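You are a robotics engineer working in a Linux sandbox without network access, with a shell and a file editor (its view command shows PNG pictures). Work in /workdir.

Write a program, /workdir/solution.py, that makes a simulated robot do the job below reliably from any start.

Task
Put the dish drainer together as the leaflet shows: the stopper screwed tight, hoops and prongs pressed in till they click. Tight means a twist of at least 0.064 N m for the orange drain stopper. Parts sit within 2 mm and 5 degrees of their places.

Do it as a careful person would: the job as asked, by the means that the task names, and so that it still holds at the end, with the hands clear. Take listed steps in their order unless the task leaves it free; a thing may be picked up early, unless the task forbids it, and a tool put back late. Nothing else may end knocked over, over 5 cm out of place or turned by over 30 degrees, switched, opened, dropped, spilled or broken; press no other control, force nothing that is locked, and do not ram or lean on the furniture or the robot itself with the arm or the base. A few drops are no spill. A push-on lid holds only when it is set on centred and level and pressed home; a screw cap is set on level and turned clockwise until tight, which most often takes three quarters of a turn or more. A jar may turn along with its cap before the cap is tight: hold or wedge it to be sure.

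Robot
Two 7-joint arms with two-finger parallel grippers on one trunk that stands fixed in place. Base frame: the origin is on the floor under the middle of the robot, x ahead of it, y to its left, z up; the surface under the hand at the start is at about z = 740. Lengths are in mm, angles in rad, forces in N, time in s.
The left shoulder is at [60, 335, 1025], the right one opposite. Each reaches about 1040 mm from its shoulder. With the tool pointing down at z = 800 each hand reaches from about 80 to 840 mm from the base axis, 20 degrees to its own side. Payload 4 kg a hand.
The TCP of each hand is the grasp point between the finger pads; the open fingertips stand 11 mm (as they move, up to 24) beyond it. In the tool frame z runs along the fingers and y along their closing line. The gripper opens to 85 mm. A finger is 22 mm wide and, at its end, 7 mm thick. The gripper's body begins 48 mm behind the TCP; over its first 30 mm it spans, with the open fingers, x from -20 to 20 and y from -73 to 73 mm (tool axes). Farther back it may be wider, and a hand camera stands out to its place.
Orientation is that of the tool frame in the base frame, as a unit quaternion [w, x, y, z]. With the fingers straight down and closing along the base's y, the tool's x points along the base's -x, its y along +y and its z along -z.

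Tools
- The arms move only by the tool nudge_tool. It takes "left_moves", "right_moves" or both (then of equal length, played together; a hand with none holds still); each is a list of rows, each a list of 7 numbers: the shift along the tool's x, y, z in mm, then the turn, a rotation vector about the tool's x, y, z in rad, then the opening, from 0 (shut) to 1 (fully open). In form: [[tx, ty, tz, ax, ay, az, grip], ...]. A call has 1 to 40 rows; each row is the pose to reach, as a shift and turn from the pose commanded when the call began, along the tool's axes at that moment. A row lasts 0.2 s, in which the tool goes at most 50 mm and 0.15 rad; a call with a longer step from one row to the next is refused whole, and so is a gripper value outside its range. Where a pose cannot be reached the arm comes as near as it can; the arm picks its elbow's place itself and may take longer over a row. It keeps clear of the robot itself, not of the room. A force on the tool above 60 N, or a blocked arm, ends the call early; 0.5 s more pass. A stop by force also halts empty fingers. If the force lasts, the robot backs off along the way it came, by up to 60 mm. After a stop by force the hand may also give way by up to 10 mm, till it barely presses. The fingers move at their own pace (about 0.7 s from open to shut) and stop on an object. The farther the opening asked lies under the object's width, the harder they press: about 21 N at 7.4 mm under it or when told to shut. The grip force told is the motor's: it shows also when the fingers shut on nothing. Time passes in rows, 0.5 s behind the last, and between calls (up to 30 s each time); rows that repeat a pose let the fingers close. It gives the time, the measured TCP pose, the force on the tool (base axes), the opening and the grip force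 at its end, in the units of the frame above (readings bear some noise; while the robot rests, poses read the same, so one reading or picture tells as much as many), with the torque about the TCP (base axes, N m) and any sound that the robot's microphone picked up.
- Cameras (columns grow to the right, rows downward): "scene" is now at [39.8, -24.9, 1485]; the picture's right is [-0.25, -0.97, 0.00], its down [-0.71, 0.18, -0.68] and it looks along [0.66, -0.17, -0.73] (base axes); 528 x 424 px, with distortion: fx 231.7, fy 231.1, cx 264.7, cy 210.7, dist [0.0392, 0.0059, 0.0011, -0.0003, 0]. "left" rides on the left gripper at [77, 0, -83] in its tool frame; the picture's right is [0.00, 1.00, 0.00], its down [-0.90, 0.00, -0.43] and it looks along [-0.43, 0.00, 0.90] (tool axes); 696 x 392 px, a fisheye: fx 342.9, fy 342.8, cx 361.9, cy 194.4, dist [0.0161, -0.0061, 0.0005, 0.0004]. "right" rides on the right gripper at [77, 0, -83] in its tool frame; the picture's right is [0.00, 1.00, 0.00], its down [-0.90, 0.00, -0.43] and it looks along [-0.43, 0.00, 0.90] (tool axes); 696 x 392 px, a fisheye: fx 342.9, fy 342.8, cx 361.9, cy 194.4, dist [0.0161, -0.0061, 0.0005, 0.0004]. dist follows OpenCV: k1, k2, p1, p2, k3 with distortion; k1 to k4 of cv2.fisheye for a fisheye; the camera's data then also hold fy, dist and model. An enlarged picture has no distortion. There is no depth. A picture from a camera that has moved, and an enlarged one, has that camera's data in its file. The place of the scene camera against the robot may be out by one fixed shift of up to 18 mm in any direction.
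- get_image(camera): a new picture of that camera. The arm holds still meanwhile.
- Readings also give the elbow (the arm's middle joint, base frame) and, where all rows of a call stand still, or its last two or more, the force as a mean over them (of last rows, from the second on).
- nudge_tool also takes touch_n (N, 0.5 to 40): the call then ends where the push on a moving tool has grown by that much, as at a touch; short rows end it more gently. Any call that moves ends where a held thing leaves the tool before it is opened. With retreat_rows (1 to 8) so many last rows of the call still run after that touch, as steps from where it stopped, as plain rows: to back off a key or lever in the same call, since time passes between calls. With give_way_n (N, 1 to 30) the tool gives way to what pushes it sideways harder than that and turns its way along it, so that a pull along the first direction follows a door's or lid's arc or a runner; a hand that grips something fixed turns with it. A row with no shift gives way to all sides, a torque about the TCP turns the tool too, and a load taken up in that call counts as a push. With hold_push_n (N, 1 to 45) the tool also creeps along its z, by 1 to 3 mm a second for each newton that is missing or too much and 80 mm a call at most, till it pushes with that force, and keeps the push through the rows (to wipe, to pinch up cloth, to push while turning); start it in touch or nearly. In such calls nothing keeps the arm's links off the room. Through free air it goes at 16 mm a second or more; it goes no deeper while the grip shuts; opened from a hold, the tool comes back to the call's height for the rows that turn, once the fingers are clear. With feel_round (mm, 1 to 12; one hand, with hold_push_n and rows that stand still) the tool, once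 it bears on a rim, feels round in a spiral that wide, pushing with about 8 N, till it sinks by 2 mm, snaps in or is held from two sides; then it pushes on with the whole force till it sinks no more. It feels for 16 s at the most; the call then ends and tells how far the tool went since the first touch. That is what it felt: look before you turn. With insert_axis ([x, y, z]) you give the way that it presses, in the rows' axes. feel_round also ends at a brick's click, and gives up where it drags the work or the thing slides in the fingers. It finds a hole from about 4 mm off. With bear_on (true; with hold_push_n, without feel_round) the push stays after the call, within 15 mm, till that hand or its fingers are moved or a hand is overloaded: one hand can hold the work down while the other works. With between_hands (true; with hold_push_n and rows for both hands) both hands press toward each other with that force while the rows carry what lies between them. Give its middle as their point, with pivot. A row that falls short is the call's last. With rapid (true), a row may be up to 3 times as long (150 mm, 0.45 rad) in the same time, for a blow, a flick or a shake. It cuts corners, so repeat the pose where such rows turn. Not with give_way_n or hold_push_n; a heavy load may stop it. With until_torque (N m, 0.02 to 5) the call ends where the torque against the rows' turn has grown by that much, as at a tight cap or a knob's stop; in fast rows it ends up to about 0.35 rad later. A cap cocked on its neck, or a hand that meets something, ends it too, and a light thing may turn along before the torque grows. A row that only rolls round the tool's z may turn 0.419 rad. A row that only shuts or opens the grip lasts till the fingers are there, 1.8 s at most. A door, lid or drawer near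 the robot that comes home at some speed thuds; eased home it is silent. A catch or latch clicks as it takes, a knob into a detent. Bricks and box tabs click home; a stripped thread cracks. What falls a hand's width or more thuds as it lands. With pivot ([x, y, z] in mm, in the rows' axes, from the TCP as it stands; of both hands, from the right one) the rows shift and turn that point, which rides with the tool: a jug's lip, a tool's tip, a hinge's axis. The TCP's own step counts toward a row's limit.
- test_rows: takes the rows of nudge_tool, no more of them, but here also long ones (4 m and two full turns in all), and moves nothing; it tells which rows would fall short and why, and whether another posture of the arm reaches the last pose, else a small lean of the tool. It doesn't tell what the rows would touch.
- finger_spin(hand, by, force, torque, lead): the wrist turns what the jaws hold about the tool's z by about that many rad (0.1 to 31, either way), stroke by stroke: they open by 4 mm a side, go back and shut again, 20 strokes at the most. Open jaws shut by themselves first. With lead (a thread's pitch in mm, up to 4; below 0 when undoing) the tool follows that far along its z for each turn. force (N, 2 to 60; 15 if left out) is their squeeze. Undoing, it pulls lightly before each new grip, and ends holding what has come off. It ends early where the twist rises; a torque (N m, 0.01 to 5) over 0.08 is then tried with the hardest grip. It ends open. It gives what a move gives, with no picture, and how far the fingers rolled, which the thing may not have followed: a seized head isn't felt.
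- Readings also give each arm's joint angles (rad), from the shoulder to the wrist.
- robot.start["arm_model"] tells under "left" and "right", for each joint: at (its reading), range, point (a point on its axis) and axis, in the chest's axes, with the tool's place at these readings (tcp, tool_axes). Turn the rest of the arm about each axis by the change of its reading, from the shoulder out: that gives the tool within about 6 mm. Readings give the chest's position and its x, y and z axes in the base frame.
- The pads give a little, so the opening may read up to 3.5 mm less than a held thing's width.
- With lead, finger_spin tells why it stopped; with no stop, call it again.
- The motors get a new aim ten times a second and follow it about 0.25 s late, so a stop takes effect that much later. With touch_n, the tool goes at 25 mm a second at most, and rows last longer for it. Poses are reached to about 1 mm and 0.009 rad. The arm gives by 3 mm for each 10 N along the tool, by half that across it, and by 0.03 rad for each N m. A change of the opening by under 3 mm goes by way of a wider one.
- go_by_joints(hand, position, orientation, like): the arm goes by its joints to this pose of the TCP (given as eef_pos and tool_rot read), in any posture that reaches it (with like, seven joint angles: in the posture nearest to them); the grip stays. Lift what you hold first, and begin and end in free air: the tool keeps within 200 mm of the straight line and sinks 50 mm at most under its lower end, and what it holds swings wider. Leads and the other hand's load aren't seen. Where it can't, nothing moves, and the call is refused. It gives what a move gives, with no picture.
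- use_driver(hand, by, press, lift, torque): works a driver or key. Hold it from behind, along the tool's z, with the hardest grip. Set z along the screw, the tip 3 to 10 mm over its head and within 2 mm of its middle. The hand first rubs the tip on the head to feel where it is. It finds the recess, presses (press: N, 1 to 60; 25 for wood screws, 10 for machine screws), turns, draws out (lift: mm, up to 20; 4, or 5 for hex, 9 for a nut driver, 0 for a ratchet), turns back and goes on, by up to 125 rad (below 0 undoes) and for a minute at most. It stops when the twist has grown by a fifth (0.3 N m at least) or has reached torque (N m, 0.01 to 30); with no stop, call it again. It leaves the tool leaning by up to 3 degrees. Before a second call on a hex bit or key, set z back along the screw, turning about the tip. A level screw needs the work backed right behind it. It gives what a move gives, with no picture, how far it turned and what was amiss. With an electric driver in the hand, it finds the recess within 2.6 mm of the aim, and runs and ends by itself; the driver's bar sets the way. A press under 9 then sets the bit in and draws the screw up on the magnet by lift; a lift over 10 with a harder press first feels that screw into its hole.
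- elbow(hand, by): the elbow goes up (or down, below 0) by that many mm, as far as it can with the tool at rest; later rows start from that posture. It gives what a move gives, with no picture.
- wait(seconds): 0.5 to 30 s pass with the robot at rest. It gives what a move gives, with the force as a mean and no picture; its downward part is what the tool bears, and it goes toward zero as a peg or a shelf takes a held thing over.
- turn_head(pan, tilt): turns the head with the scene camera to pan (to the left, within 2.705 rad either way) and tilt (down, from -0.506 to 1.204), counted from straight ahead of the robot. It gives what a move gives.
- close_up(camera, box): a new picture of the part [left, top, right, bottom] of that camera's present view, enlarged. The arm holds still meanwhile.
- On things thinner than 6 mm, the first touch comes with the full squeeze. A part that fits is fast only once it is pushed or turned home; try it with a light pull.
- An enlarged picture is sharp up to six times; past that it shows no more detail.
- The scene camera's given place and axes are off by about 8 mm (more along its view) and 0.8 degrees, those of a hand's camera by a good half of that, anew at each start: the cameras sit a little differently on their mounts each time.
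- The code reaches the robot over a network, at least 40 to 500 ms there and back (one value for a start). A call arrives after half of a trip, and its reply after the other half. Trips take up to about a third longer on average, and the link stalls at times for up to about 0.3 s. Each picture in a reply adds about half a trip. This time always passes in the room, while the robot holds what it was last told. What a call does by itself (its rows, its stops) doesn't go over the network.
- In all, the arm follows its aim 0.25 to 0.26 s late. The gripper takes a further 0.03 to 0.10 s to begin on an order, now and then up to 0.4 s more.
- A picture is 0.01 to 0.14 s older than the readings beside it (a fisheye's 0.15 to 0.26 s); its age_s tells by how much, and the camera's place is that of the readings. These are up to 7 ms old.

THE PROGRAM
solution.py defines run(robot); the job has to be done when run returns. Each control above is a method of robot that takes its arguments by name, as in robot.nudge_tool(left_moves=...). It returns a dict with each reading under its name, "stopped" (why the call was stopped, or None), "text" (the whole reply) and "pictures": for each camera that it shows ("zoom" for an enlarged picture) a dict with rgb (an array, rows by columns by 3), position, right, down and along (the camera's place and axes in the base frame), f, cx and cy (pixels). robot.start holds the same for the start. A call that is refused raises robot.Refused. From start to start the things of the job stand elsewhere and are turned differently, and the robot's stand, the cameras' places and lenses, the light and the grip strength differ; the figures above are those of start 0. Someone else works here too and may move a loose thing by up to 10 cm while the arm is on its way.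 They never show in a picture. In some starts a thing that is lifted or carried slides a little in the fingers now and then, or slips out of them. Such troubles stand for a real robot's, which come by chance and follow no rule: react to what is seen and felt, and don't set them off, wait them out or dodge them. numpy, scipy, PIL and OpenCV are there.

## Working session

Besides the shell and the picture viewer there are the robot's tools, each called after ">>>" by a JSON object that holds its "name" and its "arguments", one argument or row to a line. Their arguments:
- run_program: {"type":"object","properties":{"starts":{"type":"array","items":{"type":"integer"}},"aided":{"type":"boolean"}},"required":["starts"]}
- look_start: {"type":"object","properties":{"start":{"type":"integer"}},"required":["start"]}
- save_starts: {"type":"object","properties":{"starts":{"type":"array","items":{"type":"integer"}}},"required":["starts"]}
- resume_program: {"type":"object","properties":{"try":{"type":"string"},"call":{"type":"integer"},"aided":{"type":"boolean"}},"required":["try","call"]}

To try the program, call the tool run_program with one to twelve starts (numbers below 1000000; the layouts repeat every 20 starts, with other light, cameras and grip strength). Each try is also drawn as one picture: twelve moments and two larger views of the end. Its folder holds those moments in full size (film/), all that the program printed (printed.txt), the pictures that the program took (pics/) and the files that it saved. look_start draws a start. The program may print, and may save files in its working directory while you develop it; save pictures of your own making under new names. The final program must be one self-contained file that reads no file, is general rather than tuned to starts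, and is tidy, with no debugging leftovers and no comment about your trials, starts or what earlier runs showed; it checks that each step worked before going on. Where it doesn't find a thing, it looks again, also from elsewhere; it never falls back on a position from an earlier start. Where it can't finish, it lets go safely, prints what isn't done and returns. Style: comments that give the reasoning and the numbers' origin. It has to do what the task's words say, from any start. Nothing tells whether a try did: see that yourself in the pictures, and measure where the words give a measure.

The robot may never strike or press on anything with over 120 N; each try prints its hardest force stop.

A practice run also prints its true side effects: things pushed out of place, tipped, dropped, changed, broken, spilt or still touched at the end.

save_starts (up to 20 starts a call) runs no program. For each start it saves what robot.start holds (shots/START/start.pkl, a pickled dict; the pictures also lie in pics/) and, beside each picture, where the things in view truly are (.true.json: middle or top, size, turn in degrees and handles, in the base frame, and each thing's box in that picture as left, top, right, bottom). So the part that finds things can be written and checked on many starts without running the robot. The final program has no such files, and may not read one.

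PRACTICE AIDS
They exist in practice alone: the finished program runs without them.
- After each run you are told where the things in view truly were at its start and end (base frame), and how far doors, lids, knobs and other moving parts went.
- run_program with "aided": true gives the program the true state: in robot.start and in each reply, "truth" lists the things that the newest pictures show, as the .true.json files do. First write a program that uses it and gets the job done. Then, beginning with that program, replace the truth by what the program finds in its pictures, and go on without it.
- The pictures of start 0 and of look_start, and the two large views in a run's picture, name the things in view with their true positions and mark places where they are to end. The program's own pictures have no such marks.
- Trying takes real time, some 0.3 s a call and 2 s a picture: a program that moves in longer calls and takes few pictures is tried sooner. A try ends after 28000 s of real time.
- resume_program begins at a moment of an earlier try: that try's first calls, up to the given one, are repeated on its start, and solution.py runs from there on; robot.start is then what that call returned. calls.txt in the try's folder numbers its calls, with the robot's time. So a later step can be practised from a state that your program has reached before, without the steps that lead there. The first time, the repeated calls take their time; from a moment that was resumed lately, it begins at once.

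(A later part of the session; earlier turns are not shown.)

```bash
cd /workdir; ls; ls dev | head -150; wc -l dev/p[0-9]_*.py; cat dev/build.sh
```

```text
dev
pics
runs
shots
solution.py
start0
truth.py
ba.pkl
ba.py
base0.py
build.sh
cal.pkl
cal3.pkl
collect.py
debug.py
drops.pkl
dropsim.py
e1.py
e2.py
e3.py
e4.py
held.py
lg.sh
lib.py
mode_drop.py
mode_survey.py
mont.py
off.py
old_collect_solution.py
p1_core.py
p2_vision.py
p3_find.py
p4_arm.py
p5_plan.py
p6_job.py
poses.pkl
rec.py
samples.pkl
sub.py
t1.py
t10.py
t11.py
t12.py
t2.py
t20.py
t21.py
t22.py
t23.py
t24.py
t25.py
t26.py
t27.py
t3.py
t30.py
t31.py
t32.py
t33.py
t34.py
t35.py
t36.py
t4.py
t40.py
t41.py
t42.py
t43.py
t44.py
t45.py
t46.py
t47.py
t5.py
t50.py
t51.py
t52.py
t53.py
t54.py
t55.py
t56.py
t57.py
t58.py
t59.py
t6.py
t60.py
t61.py
t62.py
t63.py
t64.py
t65.py
t66.py
t67.py
t68.py
t69.py
t7.py
t70.py
t71.py
t72.py
t73.py
t74.py
t75.py
t76.py
t77.py
t8.py
t9.py
v1.py
v2.py
   269 dev/p1_core.py
   379 dev/p2_vision.py
   255 dev/p3_find.py
   218 dev/p4_arm.py
   319 dev/p5_plan.py
   682 dev/p6_job.py
  2122 total
#!/bin/bash
# build.sh        -> the final program;  build.sh FILE.. -> with dev files appended
cd /workdir/dev; cat p[0-9]_*.py "$@" > ../solution.py; python3 -c "import ast;ast.parse(open('../solution.py').read())" && wc -l ../solution.py
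```

```bash
cd /workdir/dev; cat p2_vision.py
```

```text
# ---------------------------------------------------------------------------- pictures

# The hand camera in the tool frame, from the task's data: 25.5 degrees toward the fingers.
MOUNT = shift(77, 0, -83) @ turn(-Y * math.atan2(0.43, 0.90)) @ turn(Z * math.pi / 2)
WOOD = np.array([1.0, 0.76, 0.53])      # the table's colour, to which each picture is balanced


class Shot:
    """One picture of the hand camera, with the camera's data and the fingers' gap."""

    def __init__(self, picture, gap, lens=np.eye(4), tint=1.0):
        self.rgb = np.asarray(picture['rgb'])
        self.height, self.width = self.rgb.shape[:2]
        axes = np.stack([picture['right'], picture['down'], picture['along']], 1)
        self.given = pose(Rotation.from_matrix(axes).as_matrix(), picture['position'])
        self.tool, self.gap = self.given @ inv(MOUNT), gap
        self.f = np.array([picture['f'], picture.get('fy', picture['f'])], float)
        self.fisheye = picture['dist'] if picture.get('model') == 'fisheye' else None
        # A fisheye picture's centre is counted from the first pixel's corner, not its middle.
        self.middle = np.array([picture['cx'], picture['cy']]) - 0.5 * (self.fisheye is not None)
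        self.corrected(lens, tint)

    def corrected(self, lens, tint):
        """lens: the camera's true pose in its given frame.  tint: gains for red, green and blue."""
        self.frame, self.tint, self.maps = self.given @ lens, tint, {}
        return self

    def pixels(self, c):
        """Pixels of points given in the camera's frame."""
        q = c[..., :2] / np.maximum(c[..., 2:], 1e-3)
        if self.fisheye is not None:
            r = np.linalg.norm(q, axis=-1, keepdims=True) + 1e-9
            t = np.arctan(r)
            q = q / r * t * np.polyval([*self.fisheye[::-1], 1], t * t)
        return q * self.f + self.middle

    def project(self, points):
        return self.pixels(apply(inv(self.frame), points))

    def within(self, uv, margin=0.0):
        lit = np.linalg.norm(uv - self.middle, axis=-1) < 1.12 * self.f[0] - margin    # the lens shows 65 degrees
        return lit & ((uv >= margin) & (uv <= np.array([self.width, self.height]) - 1 - margin)).all(-1)

    def pick(self, image, uv):
        """The nearest pixels of an image that has this picture's size."""
        u = np.clip(uv[..., 0] + 0.5, 0, self.width - 1).astype(int)
        v = np.clip(uv[..., 1] + 0.5, 0, self.height - 1).astype(int)
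        return image[v, u]

    def paint(self, depth, pieces):
        """Draw convex pieces (base frame) into a depth picture."""
        to_camera = inv(self.frame)
        for c in sorted((apply(to_camera, p) for p in pieces), key=lambda c: -c[:, 2].mean()):
            if c[:, 2].min() > 10:
                outline = cv2.convexHull(np.clip(self.pixels(c), -9999, 9999).round().astype(np.int32))
                cv2.fillConvexPoly(depth, outline, float(c[:, 2].mean()))
        return depth

    def cover(self, things=()):
        """Depth picture of what may hide other things: the fingers and the given (model, pose)s."""
        if 'fingers' not in self.maps:
            depth = np.full((self.height, self.width), 1e6, np.float32)
            self.paint(depth, [apply(self.tool, block(*box)) for box in hand_boxes(self.gap)[:7]])
            self.maps['fingers'] = cv2.erode(depth, np.ones((9, 9), np.uint8))
        pieces = [apply(T, p) for model, T in things for p in model.pieces]
        if not pieces:
            return self.maps['fingers']
        others = self.paint(np.full_like(self.maps['fingers'], 1e6), pieces)
        return np.minimum(self.maps['fingers'], cv2.erode(others, np.ones((5, 5), np.uint8)))

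    @lru_cache(maxsize=8)
    def smooth(self):
        return cv2.GaussianBlur(self.rgb.astype(np.float32), (0, 0), 0.8)

    def colour(self, name):
        """How much each pixel looks like the colour class, from 0 to 255."""
        if name not in self.maps:
            self.maps[name] = (255 * colour_class(self.smooth() * self.tint, name)).astype(np.uint8)
        return self.maps[name]

    def plan_view(self, image, corner, size, z, step, things=()):
        """An image of this picture's size seen from above on the level z; also where it is valid."""
        xs, ys = (corner[k] + step * np.arange(int(size[k] / step)) for k in (0, 1))
        c = apply(inv(self.frame), np.stack(np.broadcast_arrays(xs[:, None], ys[None], z), -1))
        uv = self.pixels(c)
        valid = (c[..., 2] > 30) & self.within(uv) & (self.pick(self.cover(things), uv) > 1e5)
        return self.pick(image, uv), valid


def ramp(x, low, high):
    return np.clip((x - low) / (high - low), 0, 1)


def colour_class(rgb, name):
    """Green and blue over red tell the things apart at any brightness.  They are about 0.5 and
    0.2 on the orange parts, 0.94 and 0.87 on the white ones, and both over 1.1 on the base."""
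    r, g, b = np.moveaxis(rgb + 4.0, -1, 0)
    if name == 'teal':      # blue over green: the cloth has less, the tub more
        return ramp(g / r, 1.05, 1.2) * ramp(b / g, 0.68, 0.78) * ramp(b / g, 1.25, 1.15)
    if name == 'orange':
        return ramp(g / r, 0.69, 0.61) * ramp(r - b, 12, 28)
    if name == 'wood':
        return ramp(g / r, 0.6, 0.66) * ramp(b / r, 0.78, 0.7) * ramp(g, 40, 60)
    if name == 'black':
        return ramp(np.maximum(r, g), 100, 70) * ramp(g / r, 1.25, 1.1)
    return ramp(b / r, 0.62, 0.74) * ramp(g / r, 1.12, 1.05) * ramp(g, 40, 70)


def tint_of(shots, table):
    """The gains that give the middle of the table its usual colour in this light."""
    views = [s.plan_view(s.smooth(), (300, -600), (400, 800), table, 5.0) for s in shots]
    rgb = np.vstack([image[valid] for image, valid in views])
    rgb = rgb[colour_class(rgb, 'wood') > 0.1] + 4.0
    return WOOD / np.median(rgb / rgb[:, :1], 0) if len(rgb) > 100 else 1.0


# ---------------------------------------------------------------------------- edge fitting
# An edge list holds points in the model's frame, the edge's normal in the picture, and a cue:
# OUTLINE (the model's colour ends along the normal) or RISE (it gets brighter along the normal).

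OUTLINE, RISE = 0, 1


def outline_edges(model, shot, M):
    """Points on the model's silhouette; M is its pose in the camera's frame."""
    hulls, found = [], []
    for piece in model.pieces:
        c = apply(M, piece)
        if c[:, 2].min() < 10:
            continue
        q = c[:, :2] / c[:, 2:]
        order = cv2.convexHull(q.astype(np.float32), returnPoints=False)[:, 0]
        a, b = q[order], q[np.roll(order, -1)]
        normal = unit((b - a) @ [[0, -1], [1, 0]])
        normal *= np.sign(((a - a.mean(0)) * normal).sum())
        hulls.append((normal, (normal * a).sum(1)))
        # Spread the points evenly round the outline, about 7 pixels apart.
        ends = np.r_[0, np.cumsum(np.linalg.norm(b - a, axis=1))]
        s = np.linspace(0, ends[-1], int(np.clip(ends[-1] * shot.f[0] / 7, 6, 240)), endpoint=False)
        s += ends[-1] / len(s) / 2
        k = np.clip(np.searchsorted(ends, s) - 1, 0, len(a) - 1)
        t = ((s - ends[k]) / np.maximum(np.diff(ends)[k], 1e-12))[:, None]
        p0, p1 = piece[order][k], piece[np.roll(order, -1)][k]
        found.append((p0 + t * (p1 - p0), p1 - p0, normal[k]))
    if not found:
        return np.zeros((0, 3)), np.zeros((0, 2)), np.zeros(0, int)
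    points, tangents, outward = (np.vstack(part) for part in zip(*found))
    c = apply(M, points)
    beyond = c[:, :2] / c[:, 2:] + outward * 1.5 / shot.f[0]
    free = np.all([(beyond @ n.T - d).max(1) > 0 for n, d in hulls], 0)
    normals = picture_normals(shot, M, points, tangents)
    normals *= np.sign((normals * outward).sum(1))[:, None]
    return points[free], normals[free], np.full(free.sum(), OUTLINE)


def picture_normals(shot, M, points, tangents):
    along = shot.pixels(apply(M, points + 0.1 * unit(tangents))) - shot.pixels(apply(M, points))
    return unit(along @ [[0, -1], [1, 0]])


def rising_edges(shot, M, points, tangents, brighter):
    """Edges across which the picture gets brighter in the given direction of the model."""
    normals = picture_normals(shot, M, points, tangents)
    away = shot.pixels(apply(M, points + 0.1 * brighter)) - shot.pixels(apply(M, points))
    return points, normals * np.sign((normals * away).sum(1))[:, None], np.full(len(points), RISE)


def rectangle(centre, half, z, spacing):
    """Points along a level rectangle, with the outward direction at each."""
    rows = []
    for k, side in itertools.product((0, 1), (-1, 1)):
        for t in np.arange(-half[1 - k] + 3, half[1 - k] - 2.9, spacing):
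            p, n = np.zeros(3), np.zeros(3)
            p[k], p[1 - k], n[k] = side * half[k], t, side
            rows.append(np.r_[p + (*centre, z), n])
    return np.array(rows)


def base_walls():
    """Rows of (point, the way its wall faces, upper or lower) for the base's sharp edges.

    Bores and the seat have a lead-in of 1.5 to 2 mm; the outer edges are rounded by 1 mm."""
    rows = []
    for place, top, outer, bore in SOCKETS:
        out = circle(1.0, n=28)
        rows += [np.c_[out * bore + (*place, top - 1.5), -out, np.ones(28)],
                 np.c_[out * (outer - 0.3) + (*place, top - 1), out, np.ones(28)],
                 np.c_[out * outer + (*place, FLOOR), out, -np.ones(28)]]
    for half, facing, z, up in ((SEAT_INNER, -1, SEAT_TOP - 1.9, 1), (SEAT_INNER, -1, FLOOR, -1),
                                (SEAT_OUTER, 1, SEAT_TOP - 0.8, 1), (SEAT_OUTER, 1, FLOOR, -1)):
        r = rectangle(SEAT, half, z, 3.0)
        rows.append(np.c_[r[:, :3], facing * r[:, 3:], np.full(len(r), up)])
    return np.vstack(rows)


BASE_WALLS = base_walls()
# Rows of (point, the way to the middle of the rim) for both edges of the holder's rim.
HOLDER_RIM = np.vstack([rectangle((0, 0), (21.5, 37.5), 71.8, 4.0),
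                        rectangle((0, 0), (24.0, 40.0), 71.8, 4.0) * (1, 1, 1, -1, -1, -1)])
BASE_OUTLINE = Model('base', 'teal', [np.vstack([
    lathe((1, 11), (9, 16), (21.7, 17.7), at=(x, y, 0)) for x in (-132, 132) for y in (-82, 82)])], 30.0)


def edges_of(model, shot, M):
    """Lit from above, walls are darker than the level surfaces that they meet."""
    eye = inv(M)[:3, 3]
    if model is BASE:
        sight = unit(eye - BASE_WALLS[:, :3])       # from low down, the rim hides the sockets
        rows = BASE_WALLS[((sight * BASE_WALLS[:, 3:6]).sum(1) > 0.1) & (sight[:, 2] > 0.3)]
        return rising_edges(shot, M, rows[:, :3], np.cross(Z, rows[:, 3:6]), rows[:, 6:] * Z)
    edges = outline_edges(model, shot, M)
    if model is HOLDER and unit(eye - 72 * Z)[2] > 0.3:     # its walls take on the table's colour
        rim = rising_edges(shot, M, HOLDER_RIM[:, :3], np.cross(Z, HOLDER_RIM[:, 3:]), HOLDER_RIM[:, 3:])
        edges = tuple(np.concatenate(pair) for pair in zip(edges, rim))
    return edges


def seek_edges(model, shot, M, reach, cover):
    """Search up to `reach` mm across each of the model's edges for that edge in the picture.

    Returns the points, their normals and cues, the pixels found, mm per pixel, and which were found."""
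    points, normals, cue = edges_of(model, shot, M)
    c = apply(M, points)
    uv = shot.pixels(c)
    keep = (c[:, 2] > 20) & shot.within(uv, 4) & (shot.pick(cover, uv) > c[:, 2] + 3)
    if model.colour != 'teal':      # a foot in a black stand shows no edge
        keep &= shot.pick(shot.colour('black'), uv - 2 * normals) < 128
    points, normals, cue, uv = points[keep], normals[keep], cue[keep], uv[keep]
    scale = c[keep, 2] / shot.f[0]
    if not len(points):
        return points, normals, cue, uv, scale, np.zeros(0, bool)
    half = int(np.clip(reach / np.median(scale), 2, 60))
    steps = np.arange(-half - 4, half + 5)
    line = uv[:, None] + steps[None, :, None] * normals[:, None]
    along = (normals @ [[0, -1], [1, 0]])[:, None]

    def sample(image):
        return sum(cv2.remap(image, (line + k * along).astype(np.float32), None, cv2.INTER_LINEAR,
                             borderMode=cv2.BORDER_REPLICATE) / 3 for k in (-1.5, 0, 1.5))

    rgb = sample(shot.smooth())
    change = (rgb[:, 2:] - rgb[:, :-2])[:, 2:-2]
    level = rgb.mean(2)[:, 3:-3] + 40
    strength = np.where((cue == RISE)[:, None], change.sum(2) / math.sqrt(3),
                        np.linalg.norm(change, axis=2)) / level
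    mine = sample(shot.colour(model.colour)) / 255
    least = 0.25 if model.colour == 'white' else 0.03      # white in the shade looks like wood
    trust = np.where((cue == RISE)[:, None], 1.0, np.clip(mine[:, :-6] - 0.8 * mine[:, 6:], least, 1))
    inner = strength[:, 1:-1]
    peak = (inner >= strength[:, :-2]) & (inner >= strength[:, 2:])
    nearness = np.exp(-0.7 * (steps[4:-4] / half) ** 2)
    score = np.sqrt(np.maximum(inner, 0)) * peak * trust[:, 1:-1] * nearness
    best, rows = score.argmax(1), np.arange(len(points))
    left, mid, right = (strength[rows, best + k] for k in range(3))
    offset = best - half + np.clip(0.5 * (left - right) / np.minimum(left - 2 * mid + right, -1e-6), -1, 1)
    found = (mid > 0.04) & (score[rows, best] > 0.03)
    return points, normals, cue, uv + offset[:, None] * normals, scale, found


def edges_in_view(model, T, shots, others):
    """How many of the model's edge points the shots should show, if it is at T."""
    return sum(len(seek_edges(model, s, inv(s.frame) @ T, 1.0, s.cover(others))[0]) for s in shots)


def fit_edges(model, shots, places, sigma, reaches, covers):
    """Least squares on the edges, searching ever closer.

    places(x) gives the model's pose in each camera for the parameters x, which start at 0 and
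    are expected within sigma.  Returns x, and for each edge point in view: whether it agrees,
    its normal in the picture and its shot's number."""
    # One more parameter lets the outline grow by 0.3 mm or so; else blur would pass for nearness.
    sigma = np.r_[sigma, 0.3]
    x = np.zeros(len(sigma))
    for reach in reaches:
        seen = [seek_edges(model, shot, M, reach, cover) for shot, M, cover in zip(shots, places(x), covers)]
        _, normals, cue, target, scale, found = (np.concatenate(column) for column in zip(*seen))

        def misses(x):
            uv = np.vstack([shot.pixels(apply(M, s[0])) for shot, M, s in zip(shots, places(x), seen)])
            return ((uv - target) * normals).sum(1) * scale + x[-1] * (cue == OUTLINE)

        r = misses(x)
        slope = np.stack([(misses(x + d) - r) / 1e-3 for d in np.diag(sigma * 1e-3)], 1)
        step = np.zeros(len(x))
        for width in (0.6, 0.4, 0.25, 0.2, 0.2):
            spread = np.maximum(width * reach, 0.6 * scale)
            # Neighbouring points share their errors: eight of them count as one measurement.
            w = found / (1 + ((r + slope @ step) / spread) ** 2) ** 2 / spread ** 2 / 8
            step = -np.linalg.solve((slope.T * w) @ slope + np.eye(len(x)), (slope.T * w) @ r + x / sigma)
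        x = x + step * sigma
        x[-1] = np.clip(x[-1], -0.5, 0.5)
    allowed = 0.9 if model is STOPPER else 0.45     # its knurl has grooves 1.2 deep
    agree = found & (np.abs(misses(x)) < np.maximum(allowed, 1.1 * scale))
    return x, agree, normals, np.repeat(np.arange(len(shots)), [len(s[0]) for s in seen])


def share_of(agree):
    """The share of the edge points that agree; a handful of them proves nothing."""
    return agree.sum() / max(len(agree), 25)


def refine(model, T, shots, sigma, reaches, others=(), axes=np.eye(4), centre=None):
    """Fit a pose near T.  sigma: three shifts and three turns, along the axes of `axes`.

    Returns the pose and the share of the edges in view that agree with it."""
    centre = model.centre if centre is None else centre

    def placed(x):
        return axes @ nudged(inv(axes) @ T, x, centre)

    views = [inv(s.frame) for s in shots]

    def places(x):
        P = placed(x)
        return [V @ P for V in views]

    x, agree, _, _ = fit_edges(model, shots, places, sigma, reaches, [s.cover(others) for s in shots])
    return placed(x), share_of(agree)


# ---------------------------------------------------------------------------- finding the base

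def consensus(shots, colour, corner, size, z, step, least=2):
    """The share of the shots that show the colour at each place of the level z."""
    views = [s.plan_view(s.colour(colour), corner, size, z, step) for s in shots]
    return sum(v / 255 * valid for v, valid in views) / np.maximum(sum(valid for _, valid in views), least)


def base_candidates(shots, table):
    """Places of teal patches that could be the base, the likeliest first."""
    corner, step = np.array([100.0, -900.0]), 4.0
    teal = consensus(shots, 'teal', corner, (900, 1500), table + 15, step, 1)
    mask = cv2.morphologyEx((teal > 0.55).astype(np.uint8), cv2.MORPH_CLOSE, np.ones((3, 3)))
    ranked = []
    for patch in cv2.findContours(mask, cv2.RETR_EXTERNAL, cv2.CHAIN_APPROX_SIMPLE)[0]:
        box = corner + step * cv2.boxPoints(cv2.minAreaRect(patch))[:, ::-1]
        short, long = sorted((box[1] - box[0], box[2] - box[1]), key=np.linalg.norm)
        miss = abs(np.linalg.norm(long) - 305) + abs(np.linalg.norm(short) - 205)
        if miss < 260:
            ranked.append((miss, shift(*box.mean(0), table) @ turn(Z * math.atan2(long[1], long[0]))))
    return [T for _, T in sorted(ranked, key=lambda c: c[0])]


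FLAT = 1e-4         # the sigma of a turn or shift that is ruled out
BASE_SEEN = 0.45    # a share of agreeing edges; the base turned end for end gets up to 0.3


def fit_base(T, shots, carried, fitted):
    """From a rough pose: the outline first, then the sockets, which tell its two ends apart."""
    T, _ = refine(BASE_OUTLINE, T, shots, (20, 20, 1, FLAT, FLAT, 0.2), (20, 10, 5, 3), carried)
    return max((refine(BASE, B, shots, (5, 5, 2, FLAT, FLAT, 0.03), (5, 3, 2, 1, 1),
                       carried + [Thing(model, B @ place) for model, place in fitted])
                for B in (T, T @ turn(Z * math.pi))), key=lambda fit: fit[1])


def calibrate(T, shots):
    """The camera's true place on its mount, and the base's pose, from views all round it.

    The task gives the mount's error as some 5 mm and half a degree.  Also returns, for each
    view, the share of the base's edges that agree."""
    covers = [s.cover() for s in shots]

    def fit(model, lens, T, spread, reaches):
        def both(x):
            return nudged(lens, x), nudged(T, np.r_[x[6:9], 0, 0, x[9]])

        def places(x):
            L, B = both(x)
            return [inv(s.given @ L) @ B for s in shots]

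        sigma = (4, 4, 6, 0.01, 0.01, 0.01, spread, spread, 2, spread / 150)
        x, agree, _, view = fit_edges(model, shots, places, sigma, reaches, covers)
        return (*both(x), np.array([share_of(agree[view == k]) for k in range(len(shots))]))

    lens, T, _ = fit(BASE_OUTLINE, np.eye(4), T, 20, (25, 15, 8, 4, 2))
    return max((fit(BASE, lens, T @ turn(Z * a), 4, (3, 2, 1.2, 0.8, 0.8)) for a in (0, math.pi)),
               key=lambda result: result[2].mean())
```

```bash
cd /workdir/dev; cat p3_find.py
```

```text
# ---------------------------------------------------------------------------- the table from above

class Plan:
    """The table from above: where it is bare, where parts may lie and how high, and the black stands."""

    CORNER, SIZE, STEP = np.array([100.0, -1100.0]), (950, 1700), 2.0

    def __init__(self, shots, base):
        def seen(colour, height):
            return consensus(shots, colour, self.CORNER, self.SIZE, base[2, 3] + height, self.STEP)

        self.table, self.wood = base[2, 3], seen('wood', 0)
        # A gap in the wood that is far wider than any part is the floor, the leaflet, the tub or the cloth.
        on_base = self.footprint(BASE, base, 25)
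        self.open = self.shrunk(~self.shrunk(~(self.shrunk(self.wood > 0.6, 8) | on_base), 85), 70)
        self.stands = cv2.GaussianBlur(seen('black', BOARD + 6) + 0.3 * (1 - seen('wood', BOARD + 2)), (0, 0), 2)
        self.stands *= self.shrunk(self.open, 22) & ~on_base
        # A part may rest on the base's rim and sockets, and on a board even if that isn't found.
        self.floor = np.where(self.footprint(BASE, base, 6), 22.0, BOARD)

    def shrunk(self, mask, radius):
        return self.STEP * cv2.distanceTransform(mask.astype(np.uint8), cv2.DIST_L2, 5) > radius

    def footprint(self, model, T, margin):
        cells = (apply(T, model.corners)[:, :2] - self.CORNER) / self.STEP
        outline = cv2.convexHull(cells[:, ::-1].astype(np.int32))
        return ~self.shrunk(cv2.fillConvexPoly(np.ones(self.wood.shape, np.uint8), outline, 0), margin)

    def at(self, image, points):
        cells = np.clip((points[..., :2] - self.CORNER) / self.STEP + 0.5, 0, np.array(image.shape) - 1)
        return image[tuple(np.moveaxis(cells.astype(int), -1, 0))]

    def find_board(self, board, others):
        """The pose at which the board's black stands show, with wood beside them; or None."""
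        taken = np.any([self.footprint(*other, 5) for other in others] + [self.stands < 0.4], 0)
        spots = (self.CORNER + self.STEP * np.argwhere(~taken)) @ (1, 1j)
        yaws, n = np.arange(0, 360, 1.5) * DEG, len(board.black)
        pattern = np.exp(1j * yaws)[:, None] * ((np.array(board.black + board.bare) - board.black[-1]) @ (1, 1j))
        best, least = None, 0.2
        for spot in spots:
            points = spot + pattern
            shown = np.minimum(self.at(self.stands, np.stack([points.real, points.imag], -1)), 0.8)
            score = shown[:, :n].mean(1) - shown[:, n:].mean(1)
            if score.max() > least:
                least = score.max()
                best = shift(spot.real, spot.imag, self.table) @ turn(Z * yaws[score.argmax()])
        return None if best is None else best @ shift(-np.r_[board.black[-1], 0])


# ---------------------------------------------------------------------------- finding the parts

UPRIGHT, ON_EDGE, FLAT_ON, INVERTED = (turn(v * math.pi / 2) for v in (0 * X, X, Y, 2 * X))
SELF_STANDING = (STOPPER, HOLDER)       # the others stand only in a stand or socket


class Search:
    """Where each view shows a part's colour, projected onto the table under a box of the room."""

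    STEP, RIM = 2.0, 130.0

    def __init__(self, model, shots, low, high, known, plan):
        self.model, self.plan, self.low, self.high, self.corner = model, plan, low, high, low[:2] - self.RIM
        self.views = []
        for shot in shots:
            image = np.dstack([shot.colour(model.colour), shot.colour('black')])
            image, valid = shot.plan_view(image, self.corner, (high - low)[:2] + 2 * self.RIM, low[2], self.STEP, known)
            valid[[0, -1]] = valid[:, [0, -1]] = False
            # Thin parts must not fall between the probes; a black stand may hide a part's foot.
            colour, black = image[..., 0], 0.55 * image[..., 1]
            on, round_it = np.maximum(cv2.dilate(colour, np.ones((3, 3))), black), np.maximum(colour, black)
            # Views from afar count less.
            eye = shot.frame[:3, 3]
            spots = self.corner + self.STEP * np.moveaxis(np.indices(valid.shape), 0, -1)
            sight = valid * ramp(np.linalg.norm(spots - eye[:2], axis=-1) / (eye[2] - low[2]), 2.2, 0.9)
            self.views.append((eye, np.dstack([on * sight, round_it * sight, 255 * sight]).astype(np.uint8)))
        # The probes, from the part's middle: all over it, then just inside its outmost corners.
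        self.random = np.random.default_rng(0)
        self.inside = self.random.choice(skin(model.pieces, 3.0, -1.0), 32) - model.centre
        if model is HOLDER:         # five on each face
            face = [(0, 0), *itertools.product((-0.8, 0.8), repeat=2)]
            self.inside = np.array([np.roll((side, a, b), k) for a, b in face for k in range(3)
                                    for side in (-1, 1)]) * (24, 40, 36)
        ways = unit(self.random.normal(size=(60, 3)) / np.ptp(model.corners, axis=0))
        self.hull = model.corners[np.unique((ways @ model.corners.T).argmax(1))] - model.centre
        self.probes = np.vstack([self.inside, self.hull - unit(self.hull)])

    def spots(self, eye, points):
        drop = (eye[2] - self.low[2]) / np.maximum(eye[2] - points[..., 2:], 1)
        return (eye[:2] - self.corner + (points[..., :2] - eye[:2]) * drop) / self.STEP

    @staticmethod
    def read(image, spots):
        at = np.moveaxis(spots + 0.5, -1, 0).astype(np.intp)
        return np.moveaxis(image.reshape(-1, 3)[np.ravel_multi_index(at, image.shape[:2], 'clip')], -1, 0) / 255

    def agreed(self, points):
        """The share of the views that see each point which show the colour there."""
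        on, _, sight = sum(self.read(image, self.spots(eye, points)) for eye, image in self.views)
        return on / np.maximum(sight, 1.6)

    def match(self, R, points):
        """For each set of probes: the colour on them less that 4 mm outside their outline."""
        total, count, weights = np.zeros(len(points)), np.zeros(len(points)), np.ones(points.shape[:2])
        ways = circle(1.0, n=12)[:, :2]
        if self.model is HOLDER:    # only its upper faces are lit well enough to look white
            facing = np.sign(self.probes) * (abs(self.probes) == (24, 40, 36))
            weights = ramp(R[:, 2] @ facing.T, 0.3, 0.8)
        weights /= weights.sum(1)[:, None]
        for eye, image in self.views:
            rows = self.read(image, self.spots(eye, points[:, :6]))[2].any(1)
            spots = self.spots(eye, points[rows])
            outmost = np.take_along_axis(spots, (ways @ spots.transpose(0, 2, 1)).argmax(2)[..., None], 1)
            on, _, seen = (self.read(image, spots) * weights[rows]).sum(2)
            _, round_it, seen_round = self.read(image, outmost + ways * 4 / self.STEP).mean(2)
            # Glare can spoil a view, so none counts for less than nothing.
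            total[rows] += np.maximum((2 * on - seen) * seen_round - round_it * seen, 0)
            count[rows] += seen * seen_round
        return total / np.maximum(count, 1.6)

    def foot(self, R):
        return (R[:, 2] @ self.hull.T).min(1)

    def score(self, R, p):
        """How likely the part is at these turns and places of its middle, up to about 1."""
        points = self.probes @ R.transpose(0, 2, 1) + p[:, None]
        heights = points[..., 2] - self.low[2]
        clear = (heights - self.plan.at(self.plan.floor, points)).min(1)
        odd = ramp(heights.min(1), -1, -7) + 0.2 * ramp(clear, 2, 15)       # sunk, afloat
        if self.model in SELF_STANDING:
            odd += 0.03 * (R[:, 2, 2] < 0.95)
        else:       # out of a stand it most likely lies flat, and never stands on its head
            odd += 0.15 * ramp(np.ptp(heights, axis=1), 40, 70) + (R[:, 2, 2] < -0.5)
        return self.match(R, points) - odd

    def value(self, T):
        return self.score(T[None, :3, :3], apply(T, self.model.centre)[None])[0]

    def scatter(self):
        """Random poses through the coloured spots of the room, most of them at rest."""
        random, plan = self.random, self.plan
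        ticks = [np.arange(a + 2, b, 5.0) for a, b in zip(self.low, self.high)]
        grid = np.stack(np.meshgrid(*ticks, indexing='ij'), -1)
        # A spot counts as far as it stands out from what is round it, so a wide patch counts little.
        agreed = np.stack([self.agreed(layer) for layer in grid])
        width = 3 * np.ptp(self.model.corners, axis=0).min() / 5 + 2
        contrast = (agreed - uniform_filter(agreed, int(width) | 1, mode='nearest')).clip(0) * plan.at(plan.open, grid)
        chance = ((agreed > 0.66) * contrast ** 3).ravel().astype(float) + 1e-12
        rests = np.array([UPRIGHT, UPRIGHT, ON_EDGE, ON_EDGE, FLAT_ON, INVERTED])[:, :3, :3]
        n = 8000
        for _ in range(30):
            heading = Rotation.from_rotvec(np.outer(random.uniform(0, 2 * math.pi, n), Z))
            leaning = Rotation.from_rotvec(random.normal(0, 1, (n, 3)) * random.choice((0, 0, 0.25, 1.5), (n, 1)))
            R = (leaning * heading).as_matrix() @ random.choice(rests, n)
            p = random.choice(grid.reshape(-1, 3), n, p=chance / chance.sum())
            p -= np.einsum('nij,nj->ni', R, random.choice(self.inside, n))
            p[:, 2] = self.low[2] + random.uniform(0, plan.at(plan.floor, p)) - self.foot(R)
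            cells = (self.inside @ R.transpose(0, 2, 1) + (p - self.low)[:, None]) / 5
            met = contrast.ravel()[np.ravel_multi_index(cells.astype(np.intp).T, contrast.shape, 'clip')].mean(0)
            best = np.argsort(-met)[:n // 20]
            yield R[best], p[best], self.score(R[best], p[best])

    def guesses(self):
        """The likeliest poses: random ones are scored, and the better ones are bred."""
        model, random = self.model, self.random
        R, p, value = map(np.concatenate, zip(*self.scatter()))
        for keep, spread in zip((500, 300, 150, 100, 70, 50), (6, 5, 4, 3, 2, 1)):
            # Only the best pose of each place and attitude lives on, and each region keeps its best
            # few, so that a wide patch of glare doesn't crowd out a part.
            order = np.argsort(-value)
            kind = np.c_[p / 12, 2 * R[:, 2, 2], 2 * abs(R[:, 0, 2 if model.round else 0])].round()
            best = order[np.sort(np.unique(kind[order], axis=0, return_index=True)[1])]
            best = best[np.argsort(0.04 * np.log1p(places_in(p[best, :2] // 70 @ (1, 1000))) - value[best])[:keep]]
            R, p, value = R[best], p[best], value[best]
            for k in range(8000 // keep):
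                free = (1, 1, 1) if k % 2 else (0, 0, 1)      # every other step keeps it resting as it is
                R1 = Rotation.from_rotvec(random.normal(0, spread / model.radius, p.shape) * free).as_matrix() @ R
                p1 = p + random.normal(0, 0.6 * spread, p.shape) * (1, 1, free[0])
                value1 = self.score(R1, p1)
                better = value1 > value
                R[better], p[better], value[better] = R1[better], p1[better], value1[better]
        found = []
        for k in np.argsort(-value):
            T = pose(R[k], p[k]) @ shift(-model.centre)
            near = [other for _, other in found if np.linalg.norm(apply(T - other, model.centre)) < 40]
            if value[k] > 0.2 and all(model.apart(T, other) > 10 for other in near):
                found.append((value[k] - 0.03 * len(near), T))
        return [T for _, T in sorted(found, key=lambda guess: -guess[0])]


def places_in(groups):
    """For each item, how many earlier ones are of its group."""
    order = np.argsort(groups, kind='stable')
    places = np.empty(len(groups))
    places[order] = np.arange(len(groups)) - np.searchsorted(groups[order], groups[order])
    return places


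def sharpest(shots, point, count=4):
    """The views that show the point in most detail."""
    showing = [s for s in shots if s.within(s.project(point), 15) and s.pick(s.cover(), s.project(point)) > 1e5]
    return sorted(showing, key=lambda s: np.linalg.norm(s.frame[:3, 3] - point) / s.f[0])[:count]


def least_burnt(shots, low, high, count=5):
    """The views that show most of a patch of the table without its red running over."""
    def shown(shot):
        red, valid = shot.plan_view(shot.rgb[..., 0], low[:2], (high - low)[:2], low[2], 6.0)
        return (red[valid] < 250).sum() / max(valid.sum(), valid.size / 2)

    return sorted(shots, key=shown)[-count:]


def upright(T):
    return T[2, 2] > 0.9999


def fit_part(model, T, shots, others, spread=4.0):
    """Fit a part that is within about `spread` mm of T; one that stands upright stays so."""
    turning = spread / model.radius
    rising, tipping = (0.7, FLAT) if upright(T) else (spread / 2, turning)
    reaches = (1.5 * spread, spread, spread / 2, 1.2)
    return refine(model, T, shots, (spread, spread, rising, tipping, tipping, turning), reaches, others)


def variants(model, guess, table):
    """Poses that look much like the guess from afar, each with a bonus for how usual it is."""
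    turns = np.arange(0, 360, 90 if model is HOLDER else 180) * DEG
    found = [(guess @ shift(model.centre) @ turn(X * a) @ shift(-model.centre), 0.0) for a in turns]
    if model not in SELF_STANDING:
        found = [(T, bonus) for T, bonus in found if T[2, 2] > -0.5]
    for T, _ in list(found):
        if T[2, 2] > 0.9:
            T = nudged(T, np.r_[0, 0, 0, rotvec(swing(T[:3, 2], Z))], model.centre)
            heights = (0.0, BOARD) if model in SELF_STANDING else (BOARD,)
            found += [(shift(0, 0, table + h - T[2, 3]) @ T, 0.05 if model in SELF_STANDING else 0.3)
                      for h in heights if abs(table + h - T[2, 3]) < 12] + [(T, 0.02)]
    return found


def find_parts(model, count, shots, low, high, known, plan, guesses, anywhere=True):
    """Up to `count` parts of this kind in a box over the table: just at the guesses, or anywhere."""
    search, fits, found = Search(model, shots, low, high, known, plan), [], []
    for guess in guesses + search.guesses()[:8 + 4 * count] if anywhere else guesses:
        views = sharpest(shots, apply(guess, model.centre))
        for T, bonus in variants(model, guess, low[2]) if anywhere else [(guess, 0.15)]:
            T, share = fit_part(model, T, views, known, 7 if model is HOLDER else 4) if len(views) > 1 else (T, 0)
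            value = search.value(T) + 0.3 * (model is HOLDER and T[2, 2] > 0.5)     # its rim is harder to fit
            if share > 0.4 and value + bonus > 0.2:
                fits.append((share + value + bonus, T))
    for _, T in sorted(fits, key=lambda fit: -fit[0]):
        if len(found) < count and all(np.linalg.norm(apply(T - other.pose, model.centre)) > 20 for other in found):
            found.append(Thing(model, T))
    return found
```

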